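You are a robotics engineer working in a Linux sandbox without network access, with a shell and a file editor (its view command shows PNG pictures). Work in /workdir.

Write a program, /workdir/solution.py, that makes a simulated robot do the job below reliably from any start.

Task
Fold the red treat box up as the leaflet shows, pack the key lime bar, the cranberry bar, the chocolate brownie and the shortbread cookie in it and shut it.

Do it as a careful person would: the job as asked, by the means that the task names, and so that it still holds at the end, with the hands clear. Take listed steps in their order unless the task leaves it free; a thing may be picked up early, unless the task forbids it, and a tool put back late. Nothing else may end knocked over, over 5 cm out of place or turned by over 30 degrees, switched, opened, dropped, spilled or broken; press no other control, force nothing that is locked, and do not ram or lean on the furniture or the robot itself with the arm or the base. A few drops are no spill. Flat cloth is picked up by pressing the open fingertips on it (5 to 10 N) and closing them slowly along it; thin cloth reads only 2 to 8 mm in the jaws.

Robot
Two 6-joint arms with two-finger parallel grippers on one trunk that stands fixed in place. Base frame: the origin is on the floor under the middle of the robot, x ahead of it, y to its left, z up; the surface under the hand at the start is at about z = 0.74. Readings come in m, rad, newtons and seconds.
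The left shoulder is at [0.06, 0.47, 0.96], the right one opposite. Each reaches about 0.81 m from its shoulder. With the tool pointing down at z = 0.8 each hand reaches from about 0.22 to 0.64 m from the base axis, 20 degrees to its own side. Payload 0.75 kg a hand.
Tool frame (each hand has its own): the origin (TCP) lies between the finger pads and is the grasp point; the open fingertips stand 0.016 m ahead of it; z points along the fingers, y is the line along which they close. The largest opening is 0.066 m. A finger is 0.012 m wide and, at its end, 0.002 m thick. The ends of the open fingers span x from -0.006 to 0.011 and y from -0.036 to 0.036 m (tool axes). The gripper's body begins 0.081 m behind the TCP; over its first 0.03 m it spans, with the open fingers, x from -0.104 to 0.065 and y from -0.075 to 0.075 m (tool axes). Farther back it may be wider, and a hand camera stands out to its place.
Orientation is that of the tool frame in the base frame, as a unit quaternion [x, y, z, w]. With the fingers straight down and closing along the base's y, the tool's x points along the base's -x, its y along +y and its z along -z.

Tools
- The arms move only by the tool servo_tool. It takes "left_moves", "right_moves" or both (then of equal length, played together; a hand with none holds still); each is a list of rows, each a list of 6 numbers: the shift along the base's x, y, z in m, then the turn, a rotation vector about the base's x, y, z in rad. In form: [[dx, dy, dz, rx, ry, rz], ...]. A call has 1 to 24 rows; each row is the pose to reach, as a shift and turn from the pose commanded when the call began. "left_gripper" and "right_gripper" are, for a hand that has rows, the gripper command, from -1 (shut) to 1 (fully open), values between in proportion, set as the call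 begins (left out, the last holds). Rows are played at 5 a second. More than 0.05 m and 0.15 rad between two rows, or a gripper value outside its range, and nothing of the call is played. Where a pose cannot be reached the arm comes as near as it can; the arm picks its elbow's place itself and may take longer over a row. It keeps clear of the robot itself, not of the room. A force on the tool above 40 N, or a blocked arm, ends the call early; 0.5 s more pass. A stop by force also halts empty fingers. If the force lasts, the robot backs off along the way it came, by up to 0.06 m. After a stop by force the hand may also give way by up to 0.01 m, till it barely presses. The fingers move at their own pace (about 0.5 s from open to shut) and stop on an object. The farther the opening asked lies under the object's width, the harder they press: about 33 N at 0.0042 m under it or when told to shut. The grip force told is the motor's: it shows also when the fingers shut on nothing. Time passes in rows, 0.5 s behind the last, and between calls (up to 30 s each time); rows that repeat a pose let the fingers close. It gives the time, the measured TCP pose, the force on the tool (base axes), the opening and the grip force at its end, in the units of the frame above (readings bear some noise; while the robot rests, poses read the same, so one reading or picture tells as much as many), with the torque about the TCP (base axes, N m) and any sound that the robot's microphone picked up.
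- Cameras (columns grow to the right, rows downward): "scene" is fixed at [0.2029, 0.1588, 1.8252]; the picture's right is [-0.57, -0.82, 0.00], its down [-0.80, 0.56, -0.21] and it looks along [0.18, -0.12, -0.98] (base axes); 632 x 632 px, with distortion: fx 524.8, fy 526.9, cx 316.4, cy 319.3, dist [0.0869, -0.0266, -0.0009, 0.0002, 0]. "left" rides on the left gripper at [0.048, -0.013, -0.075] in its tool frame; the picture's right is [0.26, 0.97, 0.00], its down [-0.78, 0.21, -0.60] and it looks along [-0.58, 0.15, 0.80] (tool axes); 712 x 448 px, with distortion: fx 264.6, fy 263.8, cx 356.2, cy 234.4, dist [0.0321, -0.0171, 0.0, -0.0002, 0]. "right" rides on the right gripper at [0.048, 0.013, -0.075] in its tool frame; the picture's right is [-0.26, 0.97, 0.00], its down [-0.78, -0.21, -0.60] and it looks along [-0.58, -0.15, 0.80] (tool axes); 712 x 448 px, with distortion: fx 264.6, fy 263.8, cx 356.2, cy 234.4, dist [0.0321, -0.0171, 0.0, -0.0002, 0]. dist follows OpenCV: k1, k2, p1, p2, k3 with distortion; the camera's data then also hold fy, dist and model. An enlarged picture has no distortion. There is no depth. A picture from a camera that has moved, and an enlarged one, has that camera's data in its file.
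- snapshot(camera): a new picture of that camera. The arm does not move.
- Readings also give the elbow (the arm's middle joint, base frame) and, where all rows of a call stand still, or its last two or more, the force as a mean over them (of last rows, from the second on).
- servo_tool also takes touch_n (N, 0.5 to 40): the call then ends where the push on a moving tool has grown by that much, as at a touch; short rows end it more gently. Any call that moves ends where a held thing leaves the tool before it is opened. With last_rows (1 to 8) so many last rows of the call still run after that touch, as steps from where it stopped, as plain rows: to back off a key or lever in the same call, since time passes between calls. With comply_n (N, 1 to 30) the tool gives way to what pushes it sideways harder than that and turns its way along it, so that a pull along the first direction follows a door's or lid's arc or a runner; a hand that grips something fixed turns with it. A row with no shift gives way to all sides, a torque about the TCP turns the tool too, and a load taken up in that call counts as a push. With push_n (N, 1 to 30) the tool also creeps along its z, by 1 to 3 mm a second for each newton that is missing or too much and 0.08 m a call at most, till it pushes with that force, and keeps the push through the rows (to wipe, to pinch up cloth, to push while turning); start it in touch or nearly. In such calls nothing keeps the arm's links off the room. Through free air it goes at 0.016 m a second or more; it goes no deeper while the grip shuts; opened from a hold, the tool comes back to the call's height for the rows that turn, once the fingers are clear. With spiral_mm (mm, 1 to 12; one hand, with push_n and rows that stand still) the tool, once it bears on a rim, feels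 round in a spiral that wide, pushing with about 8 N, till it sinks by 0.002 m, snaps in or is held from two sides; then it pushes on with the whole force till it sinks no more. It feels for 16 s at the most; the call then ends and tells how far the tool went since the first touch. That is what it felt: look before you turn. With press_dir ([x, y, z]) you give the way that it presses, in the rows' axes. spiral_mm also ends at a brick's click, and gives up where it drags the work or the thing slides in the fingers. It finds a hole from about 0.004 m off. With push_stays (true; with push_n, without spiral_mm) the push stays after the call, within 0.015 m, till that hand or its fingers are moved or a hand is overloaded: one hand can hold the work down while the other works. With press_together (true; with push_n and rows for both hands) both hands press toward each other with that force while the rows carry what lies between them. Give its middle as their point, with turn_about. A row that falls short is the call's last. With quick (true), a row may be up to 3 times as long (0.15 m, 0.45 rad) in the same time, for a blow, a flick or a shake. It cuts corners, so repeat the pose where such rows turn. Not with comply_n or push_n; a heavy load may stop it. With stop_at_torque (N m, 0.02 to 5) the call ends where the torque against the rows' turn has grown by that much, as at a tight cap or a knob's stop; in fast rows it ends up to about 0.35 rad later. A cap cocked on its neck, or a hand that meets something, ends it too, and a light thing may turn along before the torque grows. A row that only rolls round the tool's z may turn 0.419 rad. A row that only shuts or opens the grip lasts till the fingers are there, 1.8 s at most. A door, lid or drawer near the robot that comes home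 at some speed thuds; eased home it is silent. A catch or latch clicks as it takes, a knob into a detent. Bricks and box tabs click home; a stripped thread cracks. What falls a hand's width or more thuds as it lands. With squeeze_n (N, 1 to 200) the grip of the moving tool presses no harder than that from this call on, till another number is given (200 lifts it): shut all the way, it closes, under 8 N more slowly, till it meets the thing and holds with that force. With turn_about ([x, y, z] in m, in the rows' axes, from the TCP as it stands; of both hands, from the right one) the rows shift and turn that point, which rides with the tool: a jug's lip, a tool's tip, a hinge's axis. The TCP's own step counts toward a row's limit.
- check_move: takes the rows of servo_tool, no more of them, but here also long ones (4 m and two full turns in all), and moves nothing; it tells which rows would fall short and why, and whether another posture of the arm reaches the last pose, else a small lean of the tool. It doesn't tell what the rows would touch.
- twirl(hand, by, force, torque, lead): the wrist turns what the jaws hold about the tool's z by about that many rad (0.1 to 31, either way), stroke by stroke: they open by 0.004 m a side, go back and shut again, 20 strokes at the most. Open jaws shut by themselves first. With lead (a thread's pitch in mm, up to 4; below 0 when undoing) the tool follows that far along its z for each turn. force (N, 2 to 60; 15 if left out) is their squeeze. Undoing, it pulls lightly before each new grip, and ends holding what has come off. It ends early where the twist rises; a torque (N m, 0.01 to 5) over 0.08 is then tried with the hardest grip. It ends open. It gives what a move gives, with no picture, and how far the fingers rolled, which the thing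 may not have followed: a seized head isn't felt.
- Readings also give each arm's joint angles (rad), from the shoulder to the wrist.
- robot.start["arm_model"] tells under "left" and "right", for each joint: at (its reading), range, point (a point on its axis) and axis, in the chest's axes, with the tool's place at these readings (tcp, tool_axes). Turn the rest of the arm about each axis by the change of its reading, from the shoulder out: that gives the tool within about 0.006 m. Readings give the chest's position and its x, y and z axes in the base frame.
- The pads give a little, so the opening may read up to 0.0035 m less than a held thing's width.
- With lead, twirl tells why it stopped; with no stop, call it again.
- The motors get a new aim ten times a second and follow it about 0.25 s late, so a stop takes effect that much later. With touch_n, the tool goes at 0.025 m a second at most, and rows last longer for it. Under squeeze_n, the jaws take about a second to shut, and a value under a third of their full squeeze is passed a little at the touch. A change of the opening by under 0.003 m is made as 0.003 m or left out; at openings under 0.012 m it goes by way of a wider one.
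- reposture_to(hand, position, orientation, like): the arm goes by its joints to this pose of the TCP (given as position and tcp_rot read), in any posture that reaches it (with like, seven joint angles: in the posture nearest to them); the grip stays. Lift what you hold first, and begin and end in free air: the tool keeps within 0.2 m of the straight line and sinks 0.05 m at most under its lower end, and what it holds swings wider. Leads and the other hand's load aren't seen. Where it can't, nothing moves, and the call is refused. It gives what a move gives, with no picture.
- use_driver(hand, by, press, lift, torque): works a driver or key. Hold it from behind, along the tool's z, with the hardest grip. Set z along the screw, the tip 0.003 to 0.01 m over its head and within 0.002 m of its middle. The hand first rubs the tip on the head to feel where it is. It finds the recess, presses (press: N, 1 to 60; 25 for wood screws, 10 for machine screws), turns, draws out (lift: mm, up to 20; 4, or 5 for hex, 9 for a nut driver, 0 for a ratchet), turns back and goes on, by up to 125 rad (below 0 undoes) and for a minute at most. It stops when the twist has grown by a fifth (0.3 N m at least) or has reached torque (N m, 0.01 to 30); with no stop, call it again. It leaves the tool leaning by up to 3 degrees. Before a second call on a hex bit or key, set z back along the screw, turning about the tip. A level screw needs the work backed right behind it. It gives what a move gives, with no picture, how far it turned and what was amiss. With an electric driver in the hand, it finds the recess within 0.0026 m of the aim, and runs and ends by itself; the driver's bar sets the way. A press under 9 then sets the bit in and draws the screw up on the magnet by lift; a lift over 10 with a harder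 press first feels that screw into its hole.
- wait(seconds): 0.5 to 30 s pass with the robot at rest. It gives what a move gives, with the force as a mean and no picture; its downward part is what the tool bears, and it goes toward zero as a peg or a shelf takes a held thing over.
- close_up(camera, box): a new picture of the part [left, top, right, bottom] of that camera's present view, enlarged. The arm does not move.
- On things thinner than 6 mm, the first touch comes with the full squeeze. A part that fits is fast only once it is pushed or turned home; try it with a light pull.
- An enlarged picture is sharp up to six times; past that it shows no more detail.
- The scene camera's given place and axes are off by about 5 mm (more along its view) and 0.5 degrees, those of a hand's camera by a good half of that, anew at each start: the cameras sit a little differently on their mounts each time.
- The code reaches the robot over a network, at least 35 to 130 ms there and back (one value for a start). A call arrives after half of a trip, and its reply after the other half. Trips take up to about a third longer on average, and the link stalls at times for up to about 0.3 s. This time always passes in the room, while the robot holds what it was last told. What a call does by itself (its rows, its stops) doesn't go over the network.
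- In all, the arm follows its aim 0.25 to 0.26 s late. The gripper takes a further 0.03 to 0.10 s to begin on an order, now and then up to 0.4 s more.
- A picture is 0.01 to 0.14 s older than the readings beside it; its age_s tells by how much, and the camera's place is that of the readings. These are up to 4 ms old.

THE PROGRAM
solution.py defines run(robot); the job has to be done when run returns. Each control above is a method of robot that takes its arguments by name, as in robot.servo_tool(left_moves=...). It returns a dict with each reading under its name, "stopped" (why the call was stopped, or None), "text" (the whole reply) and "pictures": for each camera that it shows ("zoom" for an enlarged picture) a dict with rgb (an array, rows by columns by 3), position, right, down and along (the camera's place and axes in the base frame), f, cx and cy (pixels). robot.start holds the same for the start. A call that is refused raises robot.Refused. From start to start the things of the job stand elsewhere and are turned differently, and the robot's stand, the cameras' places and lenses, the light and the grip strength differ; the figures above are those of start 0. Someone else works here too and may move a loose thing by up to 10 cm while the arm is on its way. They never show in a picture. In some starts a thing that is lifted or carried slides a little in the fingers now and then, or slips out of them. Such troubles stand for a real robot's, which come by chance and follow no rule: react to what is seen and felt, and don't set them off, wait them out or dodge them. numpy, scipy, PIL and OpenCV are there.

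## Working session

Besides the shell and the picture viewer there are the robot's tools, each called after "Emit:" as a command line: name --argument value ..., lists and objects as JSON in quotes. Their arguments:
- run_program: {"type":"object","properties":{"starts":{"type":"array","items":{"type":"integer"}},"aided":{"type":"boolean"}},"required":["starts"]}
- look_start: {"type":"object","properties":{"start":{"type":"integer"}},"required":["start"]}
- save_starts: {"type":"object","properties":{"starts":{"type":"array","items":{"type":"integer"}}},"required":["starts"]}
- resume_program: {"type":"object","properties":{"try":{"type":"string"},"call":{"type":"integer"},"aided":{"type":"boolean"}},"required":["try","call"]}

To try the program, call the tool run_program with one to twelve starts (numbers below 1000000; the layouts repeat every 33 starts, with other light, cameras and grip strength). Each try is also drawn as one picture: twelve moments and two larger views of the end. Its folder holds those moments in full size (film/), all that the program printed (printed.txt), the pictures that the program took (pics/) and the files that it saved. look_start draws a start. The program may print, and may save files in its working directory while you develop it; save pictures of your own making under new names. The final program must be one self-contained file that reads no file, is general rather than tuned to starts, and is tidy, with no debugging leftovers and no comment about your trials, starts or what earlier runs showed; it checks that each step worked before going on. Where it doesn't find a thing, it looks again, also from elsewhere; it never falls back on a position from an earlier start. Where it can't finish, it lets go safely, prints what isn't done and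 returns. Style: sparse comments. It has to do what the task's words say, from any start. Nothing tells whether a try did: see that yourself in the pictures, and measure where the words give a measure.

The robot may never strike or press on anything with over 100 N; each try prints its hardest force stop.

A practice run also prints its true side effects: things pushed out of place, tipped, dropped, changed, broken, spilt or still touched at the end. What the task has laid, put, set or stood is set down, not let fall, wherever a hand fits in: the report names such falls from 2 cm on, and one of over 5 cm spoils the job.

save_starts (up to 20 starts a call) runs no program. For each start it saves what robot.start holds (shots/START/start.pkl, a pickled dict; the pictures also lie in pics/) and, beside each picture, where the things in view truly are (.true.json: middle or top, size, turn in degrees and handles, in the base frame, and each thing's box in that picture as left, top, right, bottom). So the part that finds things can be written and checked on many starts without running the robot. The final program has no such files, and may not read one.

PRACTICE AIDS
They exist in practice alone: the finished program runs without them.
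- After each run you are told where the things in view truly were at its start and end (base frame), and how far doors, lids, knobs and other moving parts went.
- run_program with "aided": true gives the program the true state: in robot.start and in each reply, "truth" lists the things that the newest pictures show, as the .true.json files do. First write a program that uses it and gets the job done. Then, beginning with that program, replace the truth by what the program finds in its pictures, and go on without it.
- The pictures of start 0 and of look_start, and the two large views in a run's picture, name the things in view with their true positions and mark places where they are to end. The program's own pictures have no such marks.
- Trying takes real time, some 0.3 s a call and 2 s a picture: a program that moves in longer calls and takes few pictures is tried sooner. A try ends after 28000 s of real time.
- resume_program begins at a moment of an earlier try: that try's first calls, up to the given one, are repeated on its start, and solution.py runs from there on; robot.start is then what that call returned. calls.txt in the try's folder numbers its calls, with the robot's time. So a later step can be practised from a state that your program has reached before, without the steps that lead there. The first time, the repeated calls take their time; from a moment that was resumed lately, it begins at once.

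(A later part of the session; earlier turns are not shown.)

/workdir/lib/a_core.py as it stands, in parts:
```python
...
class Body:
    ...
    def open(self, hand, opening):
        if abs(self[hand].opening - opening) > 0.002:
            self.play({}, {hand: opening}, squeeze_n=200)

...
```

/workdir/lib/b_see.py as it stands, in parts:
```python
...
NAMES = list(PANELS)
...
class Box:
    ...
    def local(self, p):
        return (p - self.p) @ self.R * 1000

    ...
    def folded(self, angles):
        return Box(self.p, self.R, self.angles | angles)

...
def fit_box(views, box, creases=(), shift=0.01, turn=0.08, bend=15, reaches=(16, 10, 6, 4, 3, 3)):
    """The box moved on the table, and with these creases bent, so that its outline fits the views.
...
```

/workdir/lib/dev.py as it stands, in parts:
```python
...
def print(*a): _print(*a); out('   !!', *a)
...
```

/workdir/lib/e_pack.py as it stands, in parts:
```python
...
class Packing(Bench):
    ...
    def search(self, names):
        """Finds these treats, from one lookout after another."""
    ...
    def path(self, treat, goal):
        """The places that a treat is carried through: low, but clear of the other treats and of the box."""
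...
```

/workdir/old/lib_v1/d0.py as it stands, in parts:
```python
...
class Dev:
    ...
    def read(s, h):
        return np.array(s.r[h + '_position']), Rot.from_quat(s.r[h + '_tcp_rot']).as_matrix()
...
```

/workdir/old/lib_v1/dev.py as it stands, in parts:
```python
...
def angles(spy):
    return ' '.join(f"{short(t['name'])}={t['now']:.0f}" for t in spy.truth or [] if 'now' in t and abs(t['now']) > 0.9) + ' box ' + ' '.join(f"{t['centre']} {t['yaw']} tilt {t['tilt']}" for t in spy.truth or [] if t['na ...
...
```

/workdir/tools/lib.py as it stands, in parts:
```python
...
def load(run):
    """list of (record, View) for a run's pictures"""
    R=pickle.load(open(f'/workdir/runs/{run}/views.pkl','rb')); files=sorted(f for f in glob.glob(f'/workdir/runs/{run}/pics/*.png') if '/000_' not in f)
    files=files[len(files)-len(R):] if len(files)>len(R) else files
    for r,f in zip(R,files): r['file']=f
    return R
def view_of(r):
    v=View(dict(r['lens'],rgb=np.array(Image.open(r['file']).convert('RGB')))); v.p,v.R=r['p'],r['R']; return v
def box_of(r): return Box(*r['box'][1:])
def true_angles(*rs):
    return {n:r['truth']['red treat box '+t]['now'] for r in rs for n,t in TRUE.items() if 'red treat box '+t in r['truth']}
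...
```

```bash
cd /workdir && sed -n '/STAND THE BACK WALL UP/,$p' runs/067_start56/dev.txt | cut -c1-200 | head -90; cat tools/trace.py
```

```text
c433 t820 STAND THE BACK WALL UP
   c460 t883 box(-8,-16,1.8) mm0.041 [95,94] ns=90 nfe=90 ffe=90 front=89 top=95 inner=84 flap=67 nw=87 err(-0,-1,-0.1)
    gauge back 39
[ck pack: call 460]
[ck 460: call 460]
c460 t883 PACK THE KEY LIME BAR
    plan front key [0.363 0.399] -> [0.46  0.129] ((180, 0, 0), -61)
    c462 see key 0.67 [0.364 0.398]  err[-5. -3.] 0
    c462 see cho 0.00 [0.27  0.489]  err[-408.  176.] 15
    c462 see cra 0.00 [0.458 0.392]  err[-35.  35.] -65
    c462 see sho 0.00 [0.454 0.362]  err[-33. 740.] 0
    c464 see key 0.14 [0.423 0.446]  err[-8. -1.] 3
   !! pack the key lime bar: the key lime bar is no longer there
   c468 t892 box(-8,-15,1.7) mm0.124 [95,93] ns=90 fs=90 nfe=90 ffe=90 front=89 top=95 inner=84 flap=67 err(-1,-1,0.1)
    c470 see key 0.82 [0.424 0.446]  err[-7. -1.] 3
    plan front key [0.424 0.446] -> [0.46  0.129] None
    plan front key [0.424 0.446] -> [0.39 0.38] None
   c480 t910 box(-7,-15,1.6) mm0.132 [95,94] ns=90 fs=90 nfe=90 ffe=90 front=89 top=95 inner=84 flap=67 err(-1,-1,0.2)
    c482 see key 0.80 [0.423 0.445]  err[-7. -1.] 2
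    plan front key [0.423 0.445] -> [0.459 0.129] None
    plan front key [0.423 0.445] -> [0.39 0.38] None
   c492 t928 box(-7,-15,1.7) mm0.133 [95,93] ns=90 fs=90 nfe=90 ffe=90 front=89 top=95 inner=84 flap=67 err(-1,-2,0.0)
    c494 see key 0.81 [0.419 0.442]  err[-7. -2.] 1
    plan front key [0.419 0.442] -> [0.459 0.129] None
    plan front key [0.419 0.442] -> [0.39 0.38] None
   c504 t946 box(-7,-15,1.9) mm0.132 [95,94] ns=90 fs=90 nfe=90 ffe=90 front=89 top=95 inner=84 flap=67 err(-1,-1,-0.1)
    c506 see key 0.82 [0.417 0.442]  err[-8. -0.] 0
    plan front key [0.417 0.442] -> [0.459 0.13 ] None
    plan front key [0.417 0.442] -> [0.39 0.38] None
   c516 t964 box(-7,-15,1.7) mm0.125 [95,93] ns=90 fs=90 nfe=90 ffe=90 front=89 top=95 inner=84 flap=67 err(-1,-1,0.1)
    c518 see key 0.82 [0.417 0.44 ]  err[-6. -1.] 0
    plan front key [0.417 0.44 ] -> [0.459 0.129] None
    plan front key [0.417 0.44 ] -> [0.39 0.38] None
   c528 t983 box(-7,-15,1.6) mm0.131 [95,93] ns=90 fs=90 nfe=90 ffe=90 front=89 top=95 inner=84 flap=67 err(-1,-1,0.1)
    c530 see key 0.83 [0.415 0.438]  err[-7. -0.] 2
    plan front key [0.415 0.438] -> [0.459 0.129] None
    plan front key [0.415 0.438] -> [0.39 0.38] None
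   c540 t1000 box(-7,-15,1.7) mm0.130 [95,94] ns=90 fs=90 nfe=90 ffe=90 front=89 top=95 inner=84 flap=67 err(-1,-1,0.1)
    c542 see key 0.83 [0.414 0.437]  err[-7. -1.] 2
    plan front key [0.414 0.437] -> [0.459 0.129] None
    plan front key [0.414 0.437] -> [0.39 0.38] None
   c552 t1018 box(-7,-15,1.6) mm0.126 [95,93] ns=90 fs=90 nfe=90 ffe=90 front=89 top=95 inner=84 flap=67 err(-1,-1,0.1)
   !! STOPPED pack could not pack the key lime bar
"""tools/trace.py RUN CK c0 c1 [hand]: tip positions in the box frame after each call"""
import sys; sys.path.insert(0,'/workdir/tools')
from lib import *
run,ck,c0,c1=sys.argv[1:3]+[int(sys.argv[3]),int(sys.argv[4])]
d=pickle.load(open(f'/workdir/runs/{run}/ck_{ck}.pkl','rb')); L=pickle.load(open(f'/workdir/runs/{run}/log.pkl','rb'))
A={}
for h,v in d['arms'].items(): a=A[h]=Arm.__new__(Arm); a.__dict__.update(v)
box=Box(*d['box'][1:]); first=int(os.environ.get("FIRST",0))
for i,(name,kw,r) in enumerate(L):
    n=first+i+1
    for h,a in A.items():
        if c0<=n<=c1 and a.name+'_position' in r and (a.name+'_moves' in kw or kw.get('hand')==a.name or name=='wait') and h in (sys.argv[5:] or [h]):
            a.update(r); p=a.actual(); w=a.opening
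            print(n,h,name[:5],len(kw.get(a.name+'_moves',[])),f'w{w*1000:.1f}',box.local(p.p-p.R[:,1]*w/2).round(0),box.local(p.p+p.R[:,1]*w/2).round(0) if w>0.002 else '','F',(a.felt@box.R).round(0),r.get('heard') or '',(r.get('stopped') or '')[:40])
```

```bash
cd /workdir && python3 tools/trace.py 067_start128 708 709 734; python3 tools/trace.py 067_start62 shut 700 730 | head -5; grep -n "ck shut" runs/067_start62/dev.txt; ls runs/067_start128/ runs/067_start128/film; cat exp/r23b.py
```

```text
709 front servo 1 w0.0 [  20. -244.  211.]  F [-6.  3. -1.]  
710 front repos 0 w0.0 [  1. -73. 100.]  F [-1.  1.  2.]  
711 front servo 7 w0.0 [  1. -74.  49.]  F [ 0.  3. 16.]  
712 rear servo 1 w0.0 [-15. 393. 210.]  F [ 0.  1. -0.]  
713 rear repos 0 w0.0 [ 12. 350. 250.]  F [ 0. -0. -3.]  
714 rear repos 0 w0.0 [ 31. 254. 194.]  F [-2. -2.  1.]  
715 rear repos 0 w0.0 [  1. 295. 145.]  F [-1. -1.  1.]  
716 rear servo 16 w0.0 [  1.  73. 148.]  F [5. 7. 3.]  
717 rear servo 8 w0.0 [-11.   2. 125.]  F [10. 21. 15.]  
718 front servo 5 w0.0 [  -0. -114.   86.]  F [-7.  2. -5.]  
719 front servo 11 w33.7 [ -2. -61. 134.] [ -1. -37. 158.] F [ 2. -3. 16.]  
720 rear servo 10 w0.0 [ 1. 87. 40.]  F [5. 7. 4.]  
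721 front servo 9 w32.0 [  1. -64. 119.] [  1. -33. 124.] F [ 8. -6.  2.]  
722 front servo 22 w32.0 [  0. -76.  54.] [  0. -49.  70.] F [-4.  3.  0.]  
722 rear servo 22 w0.0 [ 2. 79. 42.]  F [1. 1. 4.]  
723 front servo 5 w32.0 [  2. -82.  69.] [  2. -50.  69.] F [ 7. -6.  0.]  
724 front servo 5 w32.0 [ -0. -77.  49.] [ -0. -45.  49.] F [ 4. -4.  2.]  
725 front wait 0 w32.0 [ -0. -76.  48.] [ -0. -44.  48.] F [ 2. -4.  2.]  
725 rear wait 0 w0.0 [ 2. 80. 42.]  F [0. 1. 3.]  
726 rear servo 1 w0.0 [ -3. 115.  52.]  F [-5. -6. -5.]  
727 front servo 5 w32.0 [ -1. -75. 119.] [ -2. -43. 119.] F [-1.  0. -5.]  
728 rear servo 3 w0.0 [ -1. 163. 122.]  F [-6. -5. -6.]  
729 front repos 0 w32.0 [   4. -243.  211.] [  36. -242.  211.] F [-8.  4.  0.]  
730 front servo 1 w66.0 [ -13. -244.  211.] [  53. -242.  211.] F [ 3. -2. -1.]  
731 rear repos 0 w0.0 [-15. 393. 211.]  F [ 1.  0. -5.]  
732 rear servo 1 w65.7 [ 17. 394. 211.] [-49. 392. 211.] F [ 2.  2. -1.]  
205:[ck shut: call 595]
runs/067_start128/:
calls.txt
ck_141.pkl
ck_197.pkl
ck_242.pkl
ck_256.pkl
ck_270.pkl
ck_290.pkl
ck_310.pkl
ck_334.pkl
ck_357.pkl
ck_388.pkl
ck_414.pkl
ck_437.pkl
ck_452.pkl
ck_495.pkl
ck_510.pkl
ck_529.pkl
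ck_551.pkl
ck_566.pkl
ck_621.pkl
ck_652.pkl
ck_665.pkl
ck_678.pkl
ck_691.pkl
ck_708.pkl
ck_71.pkl
ck_734.pkl
ck_767.pkl
ck_800.pkl
ck_833.pkl
ck_97.pkl
ck_fold_back.pkl
ck_fold_ears.pkl
ck_fold_front.pkl
ck_fold_lid.pkl
ck_fold_sides.pkl
ck_pack.pkl
ck_shut.pkl
dev.txt
film
film.png
log.pkl
pics
printed.txt
solution.py
views.pkl

runs/067_start128/film:
00_0s.png
01_38s.png
02_86s.png
03_140s.png
04_227s.png
05_363s.png
06_590s.png
07_729s.png
08_904s.png
09_1127s.png
10_1393s.png
11_1639s.png
def rebuild(robot, n, boxfile):
    start = pickle.load(open('/workdir/shots/23/start.pkl', 'rb')); cal = pickle.load(open('/workdir/runs/062_start23/cal.pkl', 'rb'))
    spy = Spy(robot); spy.n = n
    j = Job.__new__(Job); j.packed = set(TREATS); j.blind = []; j.treats = {}; j.views = []; j.edge = 0.48; j.table = np.ones((len(MAP_X), len(MAP_Y)), np.uint8)
    j.box = Box(*pickle.load(open('/workdir/runs/062_start23/' + boxfile, 'rb'))[1:])
    j.body = b = Body.__new__(Body); b.robot = spy; b.clicks = 2; b.arms = {h: Arm(h, start) for h in HANDS}
    reply = spy.wait(seconds=0.5); b.reply = reply
    for h, a in b.arms.items():
        a.offsets, a.shift, a.mount_error, _ = cal[h]; a.update(reply); a.aim = a.read; a.head_for(a.read, np.zeros(3))
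    J[:] = [j]; return j
class Old(Job):
    def behind_lid(self, back, lid, push=0, forward=0):
        """The pose of the right fingertips on the lid's outside."""
        both, out = back + lid, np.interp(back, [60, 85], [135, 100])
        spot = self.box.at(0, 81.5 + 48 * cos(back) + out * cos(both) + 2 * sin(both),
                           1.5 + 48 * sin(back) + out * sin(both) - 2 * cos(both))
        into, axes = self.box.way(0, -sin(both), cos(both)), self.tool(0, -52, (0, 1))
        return Pose(spot - into * 0.0045 * abs(axes[:, 0] @ into), axes, into * push + self.box.way(0, -forward))

    def push_back_up(self, angle):
        """Pushes the back wall up to this angle from behind the lid."""
        now = min(self.box.angles["back"], 50)
        start = self.behind_lid(now - 10, 0)
        self.approach("right", start.shifted(self.box.way(0, 0.05)), 0, 0.06)
        self.body.move(right=[start.shifted(self.box.way(0, 0.05)), start,
                              *[(self.behind_lid(a, 5, 1.5), 0.018) for a in np.linspace(now - 3, angle, 11)]])

    def raise_back(self):
        self.push_back_up(93)
        self.body.wait(5)
        self.body.move(right=[*[(self.behind_lid(a, 0), 0.025) for a in np.linspace(85, 40, 6)],
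                              self.behind_lid(40, 0).shifted(self.box.way(0, 0.06))])

    def on_flap(self, gape, flap, push=0, close=0, lean=None):
        """The left hand's pose astride the lid's front corner, one fingertip on the flap and one on the lid, with
        the lid this far from shut; push is toward the hinge."""
        along, shut = np.array([cos(gape), -sin(gape)]), np.array([-sin(gape), -cos(gape)])
        spot = [81, 49.5] - along * (153.2 + 19 * cos(flap) + 2 * sin(flap)) + shut * (19 * sin(flap) - 2 * cos(flap))
        return self.astride_front(spot, -1, lean or 40 - gape, 32, along * push + shut * close)

    def swing_lid(self):
        """Brings the lid forward, while the other hand pins the front wall."""
        pin = self.pin_front(14)
        self.push_back_up(91)
        self.body.move(right=[(self.behind_lid(91, a, 2.5, 1), 0.014) for a in (18, 30, 42, 54)])
        self.body.move(left=[pin, pin.shifted(self.box.way(0, -0.04, 0.035))])

    def tuck_flap(self):
        """One hand backs the box while the other bends the flap in and lowers it behind the front wall."""
        first = self.on_flap(37, 65, lean=45)
        self.body.move({"left": 0.032}, left=[
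            first.shifted(self.box.way(0, -0.045, 0.025)), first.shifted(self.box.way(0, -0.006, 0.012)),
            (first, 0.005), (self.on_flap(33, 70, 1, 1.2, 45), 0.005)])
        stop = Pose(self.box.at(0, 84.5, 41), self.body["right"].goal().R)
        self.body.move(right=[self.behind_lid(88, 35), stop.shifted(self.box.way(0, 0.023, 0.05)),
                              stop.shifted(self.box.way(0, 0.015)), (stop.shifted(self.box.way(0, 0.003)), 0.004)])
        for force in (8, 11, 14):
            self.body.move(left=[(self.on_flap(32, 70, 1, 1.2), 0.005)])
            steps = np.repeat([(31, 80, 0.5), (28, 92, 0.75), (24, 102, 1), (20, 106, 1), (16, 106, 1), (13, 106, 1),
                               (10, 106, 1), (10, 106, 1), (10, 100, 0.5), (10, 96, 0), (10, 92, 0)], 2, 0)
            steps[:, 2] *= force
            self.body.move(left=[(self.on_flap(gape, flap, push, 0.8), 0.1) for gape, flap, push in steps],
                           right=[(stop.pressing(self.box.way(0, -push * cos(gape))), 0.1) for gape, _, push in steps])
            # A flap that has stayed outside the front wall keeps the hand back.
            if force == 14 or (self.body["left"].goal().p - self.body["left"].actual().p) @ self.box.way(0, 1) < 0.005:
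                break
            self.body.move(left=[(self.on_flap(gape, 65, 0, 0.8), 0.008) for gape in (12, 22, 32)])
        self.body.move(left=[(self.astride_front((y, 74), 1, lean, 32, (0, -1.5)), 0.008)
                             for y, lean in ((-47, 25), (-50, 0))])
        self.press_lid()
        self.body.move(right=[stop.shifted(self.box.way(0, 0.03, 0.01))])
        self.lift("left")
        self.body.move(right=[stop.shifted(self.box.way(0, 0.08, 0.08))])

    def press_lid(self):
        """Presses the lid flush: one fingertip is on it, and the other lands on the front wall."""
        for force in (3, 6, 9, 13):
            self.body.move(left=[(self.astride_front((-77, 51), -1, 0, 32, (0, -force)), 0.005)])
            if self.box.local(self.body["left"].actual().p)[2] < 52.5:
                break
        self.body.wait(5)

for m in ('catch_lid', 'swing_bent_lid', 'tuck_flap'): watch(m, 'back', 'lid', 'flap')
def run(robot):
    j = rebuild(robot, 696, 'box_756.pkl'); j.locate()
    j.__class__ = Old
    try: j.swing_lid(); j.tuck_flap()
    except Trouble as e: out(e); j.back_out()
    j.__class__ = Job; j.stand_back()
    j.locate([dict.fromkeys(("back", "lid", "flap"), 90), *[{"back": 49, "lid": lid, "flap": 68} for lid in (0, 22, 45)]]); out({k: j.box.angles[k] for k in ('back', 'lid', 'flap')})
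    checkpoint(j, 'sprung')
    f = Job.step; Job.step = lambda s, w, a, d, t=4, o=(): f(s, w, a, d, 2, o)
    stages(j, 'shut')
```

```bash
cd /workdir && python3 tools/trace.py 067_start56 460 470 492 front; python3 - <<'E'
import sys; sys.path.insert(0,'tools')
from lib import *
L=pickle.load(open('runs/067_start56/log.pkl','rb'))
for i in range(470,480):
    n,kw,r=L[i]
    if 'left_position' in r: print(i+1,n,np.round(r['left_position'],4),np.round(r['left_force'],1),r['left_gripper_width'])
E
```

```text
471 front repos 0 w66.1 [  49. -237.  211.] [ -17. -235.  211.] F [ 6. -4. -2.]  
472 front servo 1 w0.0 [  14. -235.  211.]  F [ 3. -2. -0.]  
473 front repos 0 w0.0 [  -7. -340.   43.]  F [-1.  1.  3.]  
474 front servo 4 w0.0 [  -5. -340.   16.]  F [-2.  1.  3.]  
475 front servo 12 w0.0 [  33. -278.   17.]  F [-5.  3. -6.]  
476 front servo 5 w0.0 [  34. -278.   87.]  F [-0. -1. -6.]  
477 front repos 0 w0.0 [  15. -234.  211.]  F [ 1.  1. -4.]  
478 front servo 1 w65.8 [  48. -236.  212.] [ -17. -234.  212.] F [ 0.  1. -4.]  
481 front repos 0 w65.8 [ 165. -273.  242.] [ 142. -334.  241.] F [-5.  3.  1.]  
483 front repos 0 w65.8 [  48. -237.  211.] [ -18. -235.  211.] F [ 7. -4. -2.]  
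484 front servo 1 w0.0 [  15. -236.  211.]  F [ 5. -3. -1.]  
485 front repos 0 w0.0 [  -5. -339.   43.]  F [-1.  3.  4.]  
486 front servo 4 w0.0 [  -5. -339.   16.]  F [ 2. -1.  5.]  
487 front servo 12 w0.0 [  34. -277.   17.]  F [-6.  3. -5.]  
488 front servo 5 w0.0 [  34. -276.   87.]  F [ 1. -1. -4.]  
489 front repos 0 w0.0 [  16. -234.  211.]  F [ 0.  1. -6.]  
490 front servo 1 w66.1 [  49. -235.  212.] [ -17. -233.  212.] F [-1.  2. -4.]  
471 reposture_to [0.3995 0.3193 0.968 ] [-6.6  4.2 -2.1] 0.0661
472 servo_tool [0.4006 0.319  0.9678] [-2.8  2.3 -0.2] 0.0
473 reposture_to [0.4167 0.4303 0.7955] [ 1.4 -1.1  2.9] 0.0
474 servo_tool [0.4152 0.4317 0.7696] [ 2.2 -1.4  2.6] 0.0
475 servo_tool [0.3761 0.3699 0.7705] [ 5.3 -3.3 -5.6] 0.0
476 servo_tool [0.3754 0.3672 0.8402] [ 0.   0.9 -6. ] 0.0
477 reposture_to [0.3998 0.3182 0.9688] [-1.  -0.8 -3.9] 0.0
478 servo_tool [0.3996 0.3184 0.9697] [-0.3 -0.9 -4. ] 0.0658
```

```bash
cd /workdir && for r in runs/0[4-6]*_start*; do [ -f $r/dev.txt ] || continue; a=$(grep -n "SHUT THE LID" $r/dev.txt | head -1 | cut -d: -f1); [ -n "$a" ] || continue; w=$(head -$a $r/dev.txt | grep -E " nw=.* fw=|fw=" | tail -1 | grep -o -E "(back|lid|flap|nw|fw)=[-0-9]+" | tr '\n' ' '); g=$(grep "gauge back" $r/dev.txt | tail -1); n=$(tail -n +$a $r/dev.txt | grep -c "box("); e=$(tail -n +$a $r/dev.txt | grep "box(" | head -1 | grep -o -E "(lid|flap|nw|fw)=[-0-9]+" | tr '\n' ' '); echo "$(basename $r) $w |$g | locates $n | $e"; done
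```

```text
056_start1 flap=69 nw=87 fw=97  |    gauge back 42 | locates 15 | lid=-0 flap=68 
056_start4 flap=70 nw=87 fw=97  |    gauge back 39 | locates 15 | 
056_start5 flap=66 nw=86 fw=101  |    gauge back 39 | locates 15 | flap=66 
057_start10 flap=68 nw=87 fw=98  |    gauge back 42 | locates 15 | 
057_start16 flap=67 nw=87 fw=101  |    gauge back 39 | locates 42 | 
057_start9 flap=68 nw=87 fw=102  |    gauge back 39 | locates 15 | lid=-0 flap=68 
058_start11  |    gauge back 42 | locates 11 | lid=56 flap=70 
058_start14 flap=69 fw=102  |    gauge back 39 | locates 11 | lid=58 flap=69 
058_start16 flap=68 nw=87 fw=102  |    gauge back 39 | locates 30 | lid=58 flap=68 
058_start17 flap=68 fw=101  |    gauge back 42 | locates 11 | lid=55 flap=70 
058_start19 fw=100  |    gauge back 42 | locates 11 | lid=56 flap=69 
058_start2 flap=69 nw=86 fw=101  |    gauge back 39 | locates 11 | lid=55 flap=69 
058_start7 flap=70 nw=87 fw=102  |    gauge back 39 | locates 11 | lid=56 flap=69 
059_start0 fw=98  |    gauge back 42 | locates 1 | lid=93 flap=87 nw=88 fw=98 
059_start11  |    gauge back 39 | locates 1 | lid=93 flap=87 nw=88 fw=95 
059_start12 nw=95 fw=100  |    gauge back 39 | locates 1 | lid=91 flap=88 nw=88 
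059_start13 flap=67 nw=87 fw=102  |    gauge back 39 | locates 1 | lid=91 flap=88 nw=88 fw=102 
059_start15  |    gauge back 39 | locates 1 | lid=92 flap=87 nw=88 fw=101 
059_start16 flap=68 nw=86 fw=102  |    gauge back 39 | locates 1 | lid=92 flap=87 nw=88 fw=102 
059_start18 flap=67 nw=86 fw=97  |    gauge back 39 | locates 1 | lid=92 flap=87 nw=88 fw=97 
059_start3 flap=66 nw=86 fw=102  |    gauge back 42 | locates 1 | lid=92 flap=88 nw=88 fw=102 
059_start6 flap=71 nw=87 fw=102  |    gauge back 42 | locates 1 | lid=92 flap=88 nw=88 fw=102 
059_start8 flap=68 fw=99  |    gauge back 39 | locates 1 | lid=92 flap=88 nw=88 
061_start34 flap=69 nw=87 fw=96  |    gauge back 42 | locates 1 | lid=93 flap=87 nw=88 fw=95 
061_start35  |    gauge back 39 | locates 1 | lid=92 flap=88 nw=88 fw=95 
061_start37 fw=95  |    gauge back 39 | locates 1 | lid=94 flap=86 nw=88 
061_start38 flap=65 nw=87 fw=95  |    gauge back 39 | locates 1 | lid=93 flap=87 nw=88 fw=94 
061_start42 flap=71 nw=86 fw=94  |    gauge back 39 | locates 1 | lid=92 flap=88 nw=88 fw=94 
061_start43 flap=74 nw=97 fw=96  |    gauge back 42 | locates 1 | lid=93 flap=87 nw=88 fw=95 
061_start44 flap=69 nw=87 fw=94  |    gauge back 39 | locates 1 | lid=92 flap=88 nw=88 fw=94 
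061_start47  |    gauge back 42 | locates 2 | flap=67 nw=87 fw=94 
061_start50 flap=69 nw=86 fw=95  |    gauge back 42 | locates 1 | lid=92 flap=88 nw=88 fw=95 
064_start23 lid=80 flap=89 nw=88 fw=94  | | locates 11 | lid=79 flap=88 
065_start23 lid=47 flap=74 nw=89 fw=94  | | locates 68 | lid=46 
066_start23 lid=46 flap=74 nw=90 fw=93  | | locates 16 | lid=44 flap=74 nw=90 fw=93 
067_start128 flap=71 nw=86 fw=88  |    gauge back 42 | locates 10 | lid=21 flap=71 
067_start58 flap=70 nw=87 fw=96  |    gauge back 42 | locates 1 | lid=93 flap=87 nw=88 fw=96 
067_start62 flap=72 nw=86 fw=93  |    gauge back 42 | locates 1 | lid=94 flap=86 nw=88 fw=92 
```

View /workdir/runs/067_start128/film/10_1393s.png

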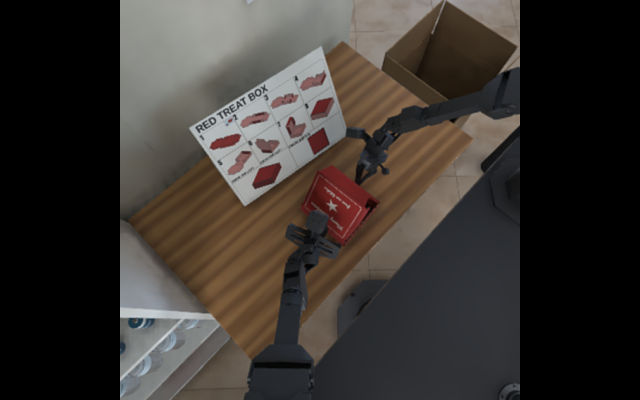

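```bash
cd /workdir && for r in runs/0[4-6]*_start*; do [ -f $r/dev.txt ] || continue; awk -v r=$(basename $r) '/plan .*None/{l=$0; f=1; next} /plan /{f=0} f&&/ see /{ split(l,a," "); if (index($0," " a[3] " ")) {print r, l, " => ", $0; f=0} }' $r/dev.txt; done | cut -c1-190 | tail -40
python3 - <<'E'
import pickle,glob,re
for r in sorted(glob.glob('/workdir/runs/06[17]_start*')+glob.glob('/workdir/runs/059_start*')):
    try: t=open(r+'/dev.txt').read()
    except: continue
    L=t.split('\n'); o=[]
    for i,l in enumerate(L):
        m=re.search(r'gauge (fw|nw|flap|back) (\d+)',l)
        if m:
            k=re.search(' '+m[1]+r'=(\d+)',L[i-1]); o.append(f"{m[1]} {m[2]}/{k and k[1]}")
    print(r[-11:],'  '.join(o))
L=pickle.load(open('/workdir/runs/067_start56/log.pkl','rb'))
for n,kw,r in L[455:]:
    for t in r.get('truth') or []:
        if 'back wall' in t['name'] or t['name'].endswith(' lid'): print(t['name'],t['now'])
E
```

```text
056_start1     plan left key [0.758 0.313] -> [0.58 0.31] None  =>      c443 see key 0.63 [0.642 0.335]  err[-1.  0.] 0
059_start11     plan left key [0.715 0.383] -> [0.55 0.25] None  =>      c407 see key 0.63 [0.625 0.311]  err[ 2. -0.] -1
059_start11     plan left key [0.623 0.312] -> [0.47 0.27] None  =>      c424 see key 0.69 [0.516 0.285]  err[ 1. -0.] 1
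059_start11     plan left key [0.518 0.286] -> [0.58 0.31] None  =>      c441 see key 0.56 [0.57  0.303]  err[-0. -0.] 0
061_start34     plan left key [0.76 0.31] -> [0.58 0.31] None  =>      c432 see key 0.44 [0.661 0.336]  err[ 6. -2.] 0
067_start128     plan rear key [0.56  0.337] -> [0.56 0.26] None  =>      c106 see key 0.23 [0.556 0.254]  err[  1. -19.] 64
067_start128     plan rear cra [0.728 0.168] -> [0.56 0.25] None  =>      c150 see cra 0.40 [0.635 0.209]  err[ -5. -11.] 2
067_start56     plan front key [0.424 0.446] -> [0.39 0.38] None  =>      c482 see key 0.80 [0.423 0.445]  err[-7. -1.] 2
067_start56     plan front key [0.423 0.445] -> [0.39 0.38] None  =>      c494 see key 0.81 [0.419 0.442]  err[-7. -2.] 1
067_start56     plan front key [0.419 0.442] -> [0.39 0.38] None  =>      c506 see key 0.82 [0.417 0.442]  err[-8. -0.] 0
067_start56     plan front key [0.417 0.442] -> [0.39 0.38] None  =>      c518 see key 0.82 [0.417 0.44 ]  err[-6. -1.] 0
067_start56     plan front key [0.417 0.44 ] -> [0.39 0.38] None  =>      c530 see key 0.83 [0.415 0.438]  err[-7. -0.] 2
067_start56     plan front key [0.415 0.438] -> [0.39 0.38] None  =>      c542 see key 0.83 [0.414 0.437]  err[-7. -1.] 2
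067_start62     plan rear key [0.558 0.34 ] -> [0.56 0.27] None  =>      c105 see key 0.00 [ 0.227 -0.466]  err[-331. -738.] 8
067_start62     plan rear cra [0.727 0.169] -> [0.56 0.25] None  =>      c148 see cra 0.23 [0.618 0.185]  err[  3. -20.] 27
067_start95     plan rear key [0.557 0.342] -> [0.56 0.28] None  =>      c105 see key 0.00 [ 0.241 -0.463]  err[-316. -769.] -80
067_start95     plan rear cra [0.725 0.174] -> [0.56 0.25] None  =>      c178 see cra 0.05 [ 0.625 -0.193]  err[ -18. -417.] -62
/059_start0 fw 105/None  nw 105/97  flap 66/71  back 42/None
059_start11 fw 102/None  nw 102/94  flap 63/71  back 39/None
059_start12 fw 105/101  nw 102/95  flap 66/69  back 39/None
059_start13 fw 105/102  nw 102/96  flap 66/71  back 39/None
059_start15 fw 105/None  nw 102/95  flap 81/69  back 39/None
059_start16 fw 105/102  nw 105/97  flap 66/67  back 39/None
059_start18 fw 105/97  nw 102/93  flap 66/67  back 39/None
/059_start3 fw 105/102  nw 105/94  flap 78/68  back 42/None
/059_start6 fw 105/102  nw 105/97  flap 81/72  back 42/None
/059_start8 fw 105/99  nw 105/96  flap 51/70  back 39/None
061_start34 fw 102/96  nw 105/96  flap 66/70  back 42/None
061_start35 fw 102/None  nw 102/94  flap 54/69  back 39/None
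061_start37 fw 102/95  nw 99/93  flap 66/68  back 39/None
061_start38 fw 102/95  nw 102/96  flap 66/72  back 39/None
061_start40 fw 102/95  nw 102/96  flap 66/73  back 42/None
061_start42 fw 99/94  nw 105/94  flap 54/72  back 39/None
061_start43 fw 105/96  nw 105/97  flap 66/74  back 42/None
061_start44 fw 102/94  nw 102/95  flap 69/70  back 39/None
061_start47 fw 99/None  nw 99/None  flap 66/68  back 42/None
061_start50 fw 102/95  nw 99/95  flap 66/70  back 42/None
67_start128 fw 93/88  nw 99/94  flap 69/70  back 42/None
067_start56 fw 102/95  nw 105/96  flap 66/71  back 39/None
067_start58 fw 102/96  nw 102/96  flap 66/70  back 42/None
067_start62 fw 99/93  nw 99/94  flap 66/72  back 42/None
067_start95 
red treat box lid 0.1
red treat box back wall 39.6
red treat box lid 0.1
red treat box lid 0.1
red treat box lid 0.1
red treat box lid 0.1
red treat box lid 0.1
red treat box lid 0.1
red treat box lid 0.1
red treat box lid 0.1
red treat box lid 0.1
red treat box lid 0.1
red treat box lid 0.1
red treat box lid 0.1
red treat box lid 0.1
red treat box lid 0.1
red treat box lid 0.1
red treat box lid 0.1
red treat box lid 0.1
red treat box lid 0.1
red treat box lid 0.1
red treat box lid 0.1
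red treat box lid 0.1
red treat box lid 0.1
red treat box lid 0.1
red treat box lid 0.1
red treat box lid 0.1
red treat box lid 0.1
red treat box lid 0.1
red treat box lid 0.1
red treat box lid 0.1
red treat box lid 0.1
red treat box lid 0.1
red treat box lid 0.1
red treat box lid 0.1
red treat box lid 0.1
red treat box lid 0.1
red treat box lid 0.1
red treat box lid 0.1
red treat box lid 0.1
red treat box lid 0.1
red treat box lid 0.1
red treat box lid 0.1
red treat box lid 0.1
red treat box lid 0.1
red treat box lid 0.1
red treat box lid 0.1
red treat box lid 0.1
red treat box lid 0.1
red treat box lid 0.1
red treat box lid 0.1
red treat box lid 0.1
red treat box lid 0.1
red treat box lid 0.1
red treat box lid 0.1
red treat box lid 0.1
red treat box lid 0.1
red treat box lid 0.1
red treat box lid 0.1
red treat box lid 0.1
red treat box lid 0.1
red treat box lid 0.1
red treat box lid 0.1
red treat box lid 0.1
red treat box lid 0.1
red treat box lid 0.1
red treat box lid 0.1
red treat box lid 0.1
red treat box lid 0.1
red treat box lid 0.1
red treat box lid 0.1
red treat box lid 0.1
red treat box lid 0.1
red treat box lid 0.1
red treat box lid 0.1
red treat box lid 0.1
red treat box lid 0.1
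red treat box lid 0.1
red treat box lid 0.1
red treat box lid 0.1
red treat box lid 0.1
red treat box lid 0.1
red treat box lid 0.1
red treat box lid 0.1
red treat box lid 0.1
red treat box lid 0.1
red treat box lid 0.1
red treat box lid 0.1
red treat box lid 0.1
red treat box lid 0.1
red treat box lid 0.1
red treat box lid 0.1
red treat box lid 0.1
red treat box lid 0.1
red treat box lid 0.1
red treat box lid 0.1
red treat box lid 0.1
red treat box lid 0.1
```

```bash
cd /workdir && python3 tools/trace.py 067_start128 510 511 527 rear; grep -n "FAR WING UP" -B2 -A2 runs/067_start62/dev.txt | cut -c1-150; sed -n '/PRISE UP THE FAR WING/,/FOLD THE FAR WING/p' runs/067_start128/dev.txt | cut -c1-160
```

```text
514 rear servo 1 w64.0 [ 19. 386. 213.] [-45. 385. 213.] F [-2. -0. -4.]  
515 rear repos 0 w64.0 [-66. 241.  87.] [-128.  241.   71.] F [12.  5.  2.]  
516 rear servo 8 w64.0 [-55. 240.  18.] [-117.  240.    1.] F [-12.  -4.  -3.]  
517 rear servo 18 w65.0 [ -5. 251.  38.] [-68. 253.  22.] F [-14.  -1.   2.]  
518 rear servo 1 w64.7 [ -1. 250.  34.] [-64. 252.  18.] F [-12.  -0.   7.]  
519 rear servo 1 w64.4 [  5. 250.  32.] [-57. 251.  15.] F [-7.  2.  8.]  
520 rear wait 0 w65.0 [  9. 250.  28.] [-54. 251.  11.] F [-7.  1.  4.]  
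521 rear servo 8 w64.0 [-27. 242.  50.] [-89. 242.  33.] F [10.  4.  3.]  
522 rear servo 5 w64.0 [-28. 243. 121.] [-89. 243. 104.] F [ 1. -0. -5.]  
526 rear repos 0 w64.0 [ 22. 384. 210.] [-42. 383. 210.] F [-9. -3.  0.]  
527 rear servo 1 w64.0 [ 22. 384. 211.] [-42. 383. 211.] F [-9. -4. -0.]  
144-   c439 t818 box(-6,3,-3.8) mm0.017 [96,96] ns=91 nfe=90 ffe=90 front=90 top=80 inner=99 nw=14 fw=14 err(-0,1,-0.0)
145-[ck 439: call 439]
146:c439 t818 FOLD THE FAR WING UP
147-   c455 t852 box(-7,5,-3.8) mm0.025 [95,97] ns=91 nfe=90 ffe=90 front=90 top=80 inner=99 nw=14 fw=93 err(-1,1,-0.0)
148-    gauge fw 99
c437 t785 PRISE UP THE FAR WING
    prise far wing False 61/12/23 60/11/14 60/10/25 60/14/25 46/12/24 40/2/24 40/1/24
   c452 t819 box(1,-2,-3.1) mm0.016 [95,98] nfe=90 ffe=90 front=90 top=80 inner=99 err(-1,-0,0.0)
[ck 452: call 452]
c452 t819 SLIDE THE BOX INTO PLACE
   c465 t838 box(-0,1,-1.4) mm0.015 [96,96] nfe=90 ffe=90 front=90 top=80 inner=99 err(-2,-0,0.3)
    prise far wing False 58/11/24 57/11/13 57/11/26 57/15/27 50/10/22 41/3/23 42/6/24
   c481 t870 box(3,2,0.4) mm0.017 [95,97] nfe=90 ffe=90 front=90 top=80 inner=99 fw=22 err(-0,-0,0.5)
    prise far wing True 57/12/25 48/7/13 47/7/22 47/12/24 42/8/25 42/7/25 42/9/20
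   c495 t901 box(7,4,1.6) mm0.019 [96,97] nfe=90 ffe=90 front=90 top=80 inner=99 fw=31 err(-1,0,0.4)
[ck 495: call 495]
c495 t901 PRISE UP THE NEAR WING
    prise near wing True 53/11/19 52/12/20 52/12/27 52/14/29 45/12/27 45/12/29 42/4/6
   c510 t934 box(5,2,0.8) mm0.019 [96,96] nfe=90 ffe=90 front=90 top=80 inner=99 fw=31 err(-1,0,0.1)
[ck 510: call 510]
c510 t934 FOLD THE FAR WING UP
```

```bash
cd /workdir && sed -n '/calibrate rear/,$p' runs/067_start95/dev.txt | cut -c1-130 | head -90
```

```text
c56 t69 calibrate rear True [1.6 1.7 2.1 2.5 2.  1.9 1.8 1.7 1.1 2.3] [-0.5 -0.4  0.2  1.9 -1.  -1.2] [-8.  9. -2.]
  offset [ 0.0022 -0.0022 -0.001 ]
   c58 t69 box(-6,92,-18.6) mm0.017 [0,0]  err(0,0,0.0)
    c60 see key 0.00 [ 0.241 -0.462]  err[-316. -806.] -83
    c60 see cra 0.05 [ 0.625 -0.193]  err[ -99. -369.] -61
    c60 see cho 0.07 [ 0.238 -0.282]  err[ -77. -581.] 35
    c60 see sho 0.56 [ 0.514 -0.445]  err[-7. -1.] 0
    c62 see key 0.00 [ 0.613 -0.205]  err[  56. -549.] 82
    c62 see cra 0.20 [ 0.625 -0.19 ]  err[ -99. -366.] -1
    c62 see cho 0.04 [ 0.826 -0.273]  err[ 511. -572.] -34
    c62 see sho 0.62 [ 0.517 -0.444]  err[-4.  0.] 0
    c67 see key 0.59 [0.557 0.342]  err[-0. -2.] 1
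    c67 see cra 0.62 [0.725 0.174]  err[ 1. -2.] 2
    c67 see cho 0.59 [0.315 0.298]  err[-0. -1.] 2
    c67 see sho 0.01 [0.567 0.287]  err[ 46. 731.] 0
[ck 70: call 70]
c70 t85 SLIDE THE BOX INTO PLACE
   c83 t106 box(-1,8,-4.3) mm0.018 [0,0]  err(-2,-0,0.7)
   c96 t125 box(0,4,-2.7) mm0.018 [0,0]  err(-2,1,0.1)
[ck 96: call 96]
c96 t125 PASS THE KEY LIME BAR OVER
    plan rear key [0.557 0.342] -> [0.385 0.043] None
    plan rear key [0.557 0.342] -> [0.56 0.28] None
    c105 see key 0.00 [ 0.241 -0.463]  err[-316. -769.] -80
    c107 see key 0.00 [ 0.613 -0.202]  err[  56. -508.] 88
    c112 see key 0.51 [0.556 0.304]  err[-1. -2.] -2
    plan rear key [0.556 0.304] -> [0.385 0.043] None
    plan rear key [0.556 0.304] -> [0.56 0.28] ((0, 0, 8), -15)
    c117 see key 0.72 [0.558 0.305]  err[ 1. -1.] 1
    c117 see cho 0.04 [0.62  0.215]  err[305. -84.] -43
    c117 see cra 0.00 [0.525 0.37 ]  err[-199.  194.] 11
    c117 see sho 0.00 [0.504 0.362]  err[-17. 806.] 0
    c119 see key 0.69 [0.558 0.305]  err[ 1. -1.] 1
    c121 grip w41.0 g4.5
    plan rear key [0.56 0.28] -> [0.385 0.043] None
    plan rear key [0.56 0.28] -> [0.56 0.28] ((0, 0, 8), 0)
    c129 see key 0.69 [0.559 0.279]  err[ 1. -2.] 1
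    c129 see cho 0.07 [0.591 0.183]  err[ 276. -116.] 17
    c129 see cra 0.03 [0.487 0.183]  err[-237.    7.] -13
    c129 see sho 0.00 [0.634 0.194]  err[113. 638.] 0
    c131 see key 0.69 [0.559 0.28 ]  err[ 1. -1.] 1
    c133 grip w40.7 g5.4
    plan rear key [0.56 0.28] -> [0.385 0.043] None
    plan rear key [0.56 0.28] -> [0.56 0.28] ((0, 0, 8), 0)
    c141 see key 0.69 [0.56 0.28]  err[ 1. -1.] 0
    c141 see cho 0.04 [0.592 0.184]  err[ 277. -115.] 17
    c141 see cra 0.03 [0.487 0.184]  err[-237.    8.] -13
    c141 see sho 0.00 [0.515 0.199]  err[ -6. 643.] 0
    c143 see key 0.73 [0.617 0.247]  err[ 2. -1.] 0
   !! pass the key lime bar over: the key lime bar has been moved
    plan rear key [0.617 0.247] -> [0.385 0.043] ((0, 8, 0), -72)
    c147 see key 0.70 [0.616 0.247]  err[ 1. -1.] 0
    c147 see cho 0.00 [0.548 0.254]  err[233. -45.] -1
    c147 see cra 0.02 [0.71  0.176]  err[-14.   0.] -25
    c147 see sho 0.00 [0.695 0.193]  err[174. 637.] 0
    c149 see key 0.70 [0.616 0.247]  err[ 1. -1.] 0
    c151 grip w39.1 g4.3
    plan front key [0.385 0.043] -> [ 0.32 -0.35] ((180, 10, 0), -63)
    c159 see key 0.68 [0.381 0.041]  err[-1.  1.] 0
    c159 see cho 0.01 [0.302 0.135]  err[ -13. -164.] -40
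    c159 see cra 0.13 [ 0.453 -0.025]  err[-271. -201.] 77
    c159 see sho 0.02 [0.371 0.075]  err[-150.  519.] 0
    c161 see key 0.66 [0.381 0.041]  err[-1.  1.] 0
    c163 grip w39.1 g5.6
[ck 169: call 169]
c169 t243 PASS THE CRANBERRY BAR OVER
    plan rear cra [0.725 0.174] -> [0.385 0.043] None
    plan rear cra [0.725 0.174] -> [0.56 0.25] None
    c178 see cra 0.05 [ 0.625 -0.193]  err[ -18. -417.] -62
    c180 see cra 0.21 [ 0.625 -0.19 ]  err[ -18. -414.] -2
    c185 see cra 0.68 [0.642 0.224]  err[-1.  0.] 1
    plan rear cra [0.642 0.224] -> [0.385 0.043] None
    plan rear cra [0.642 0.224] -> [0.57 0.27] ((180, 10, 14), 57)
    c190 see cra 0.69 [0.643 0.223]  err[-0. -1.] 1
    c190 see cho 0.09 [0.583 0.127]  err[ 268. -172.] -16
    c190 see key 0.00 [0.641 0.23 ]  err[319. 582.] 77
    c190 see sho 0.00 [0.636 0.192]  err[115. 636.] 0
    c192 see cra 0.73 [0.643 0.223]  err[-0. -1.] 1
    c194 grip w42.2 g4.4
    plan rear cra [0.57 0.27] -> [0.385 0.043] ((0, 0, 0), -71)
    c202 see cra 0.65 [0.571 0.269]  err[-0. -1.] -1
    c202 see cho 0.02 [0.604 0.173]  err[ 289. -126.] 26
    c202 see key 0.00 [0.478 0.205]  err[156. 557.] 86
    c202 see sho 0.00 [0.603 0.268]  err[ 82. 712.] 0
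    c204 see cra 0.66 [0.571 0.27 ]  err[-0.  0.] 2
    c206 grip w39.9 g2.8
    plan front cra [0.385 0.043] -> [ 0.54 -0.33] ((180, 10, 0), -71)
    c214 see cra 0.35 [0.381 0.038]  err[0. 2.] 0
    c214 see cho 0.00 [0.303 0.132]  err[ -12. -167.] -37
    c214 see key 0.00 [ 0.38  -0.015]  err[ 58. 337.] 89
```

```bash
cd /workdir && cat > tools/drift.py <<'E'
import sys; sys.path.insert(0,'/workdir/tools')
from lib import *
from multiprocessing import Pool
def one(run):
    R=load(run); P=[(a,b) for a,b in zip(R,R[1:]) if a['who']=='locate' and b['who']=='locate' and a['camera']!=b['camera'] and b['n']==a['n']+1]
    # yaw offset from first pair with truth
    rows={}
    P=[(a,b) for a,b in P if box_of(a).angles['inner']>90 and box_of(a).angles['lid']==0 and (a['truth']|b['truth']).get('red treat box')]
    out=[]
    for a,b in P:
        T=(a['truth']|b['truth'])['red treat box']; ta=true_angles(a,b)
        if ta.get('lid',0)>5: continue
        V=[view_of(a),view_of(b)]; b0=box_of(a); true=np.array(T['centre'])+a['off']
        if np.linalg.norm((true-b0.p)[:2])>0.02: continue
        res=[]
        for mode in ('old','keep','fix95','fix90'):
            bx=b0 if mode=='old' else b0.folded({'near side':90 if mode=='fix90' else 95,'far side':90 if mode=='fix90' else 95})
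            bent=[n for n in NAMES if bx.angles[n] and (mode in('old','keep') or not n.endswith('side'))]
            f=fit_box(V,bx,bent,bend=8,reaches=(12,8,5,3,3))[0]
            res.append(f.local(true)[:2])
        out.append(np.ravel(res))
    return run,np.array(out)
if __name__=='__main__':
    runs=[os.path.basename(r) for r in sorted(glob.glob('/workdir/runs/067_start*')+glob.glob('/workdir/runs/061_start*'))]
    A=[]
    for run,o in Pool(8).map(one,runs):
        if len(o): print(run,len(o),'last',o[-1].round(0),'max',abs(o).max(0).round(0)); A.append(o)
    A=np.vstack(A); print('rms',np.sqrt((A**2).mean(0)).round(1))
E
nproc; time python3 tools/drift.py
```

```text
2
061_start34 16 last [ 0. -1.  0. -1.  0. -1.  0. -1.] max [2. 2. 2. 2. 2. 2. 1. 2.]
061_start35 12 last [-0. -2. -0. -2.  0. -2. -1. -2.] max [1. 2. 1. 2. 1. 2. 3. 2.]
061_start37 12 last [-0. -2. -0. -2.  0. -2. -1. -2.] max [1. 2. 1. 2. 1. 2. 1. 2.]
061_start38 13 last [ 0. -0.  0. -0.  0. -0. -0. -0.] max [1. 1. 1. 1. 1. 1. 4. 1.]
061_start40 23 last [ 1. -1.  1. -1. -1. -1. -1. -1.] max [2. 2. 2. 2. 1. 1. 4. 1.]
061_start42 12 last [-3. -1. -3. -1. -2. -1. -3. -1.] max [7. 2. 4. 2. 2. 2. 5. 2.]
061_start43 15 last [-1. -1. -1. -1. -1. -1. -1. -1.] max [1. 1. 1. 1. 1. 1. 3. 2.]
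061_start44 13 last [-0. -2. -0. -2.  0. -2. -1. -2.] max [1. 2. 1. 2. 1. 2. 3. 2.]
061_start47 17 last [-0.  3. -0.  3. -1.  3. -0.  3.] max [1. 3. 1. 3. 1. 3. 2. 3.]
061_start50 15 last [ 1. -1.  1. -1. -0. -1.  0. -1.] max [1. 1. 1. 1. 1. 1. 3. 2.]
067_start128 18 last [-7. -0. -2. -0. -3. -0. -3. -0.] max [7. 2. 3. 2. 3. 1. 3. 1.]
067_start56 17 last [-1. -1. -1. -1. -1. -1. -1. -1.] max [1. 2. 1. 2. 1. 2. 2. 2.]
067_start58 16 last [-1. -2. -1. -2. -1. -2. -2. -2.] max [2. 2. 2. 2. 1. 2. 2. 2.]
067_start62 12 last [ -2. -11.  -2. -11.  -2. -11.   2. -11.] max [ 2. 11.  2. 11.  2. 11.  3. 11.]
rms [1.3 1.6 1.1 1.6 0.8 1.6 1.6 1.6]
real	2m37.435s
user	5m7.737s
sys	0m1.140s
```

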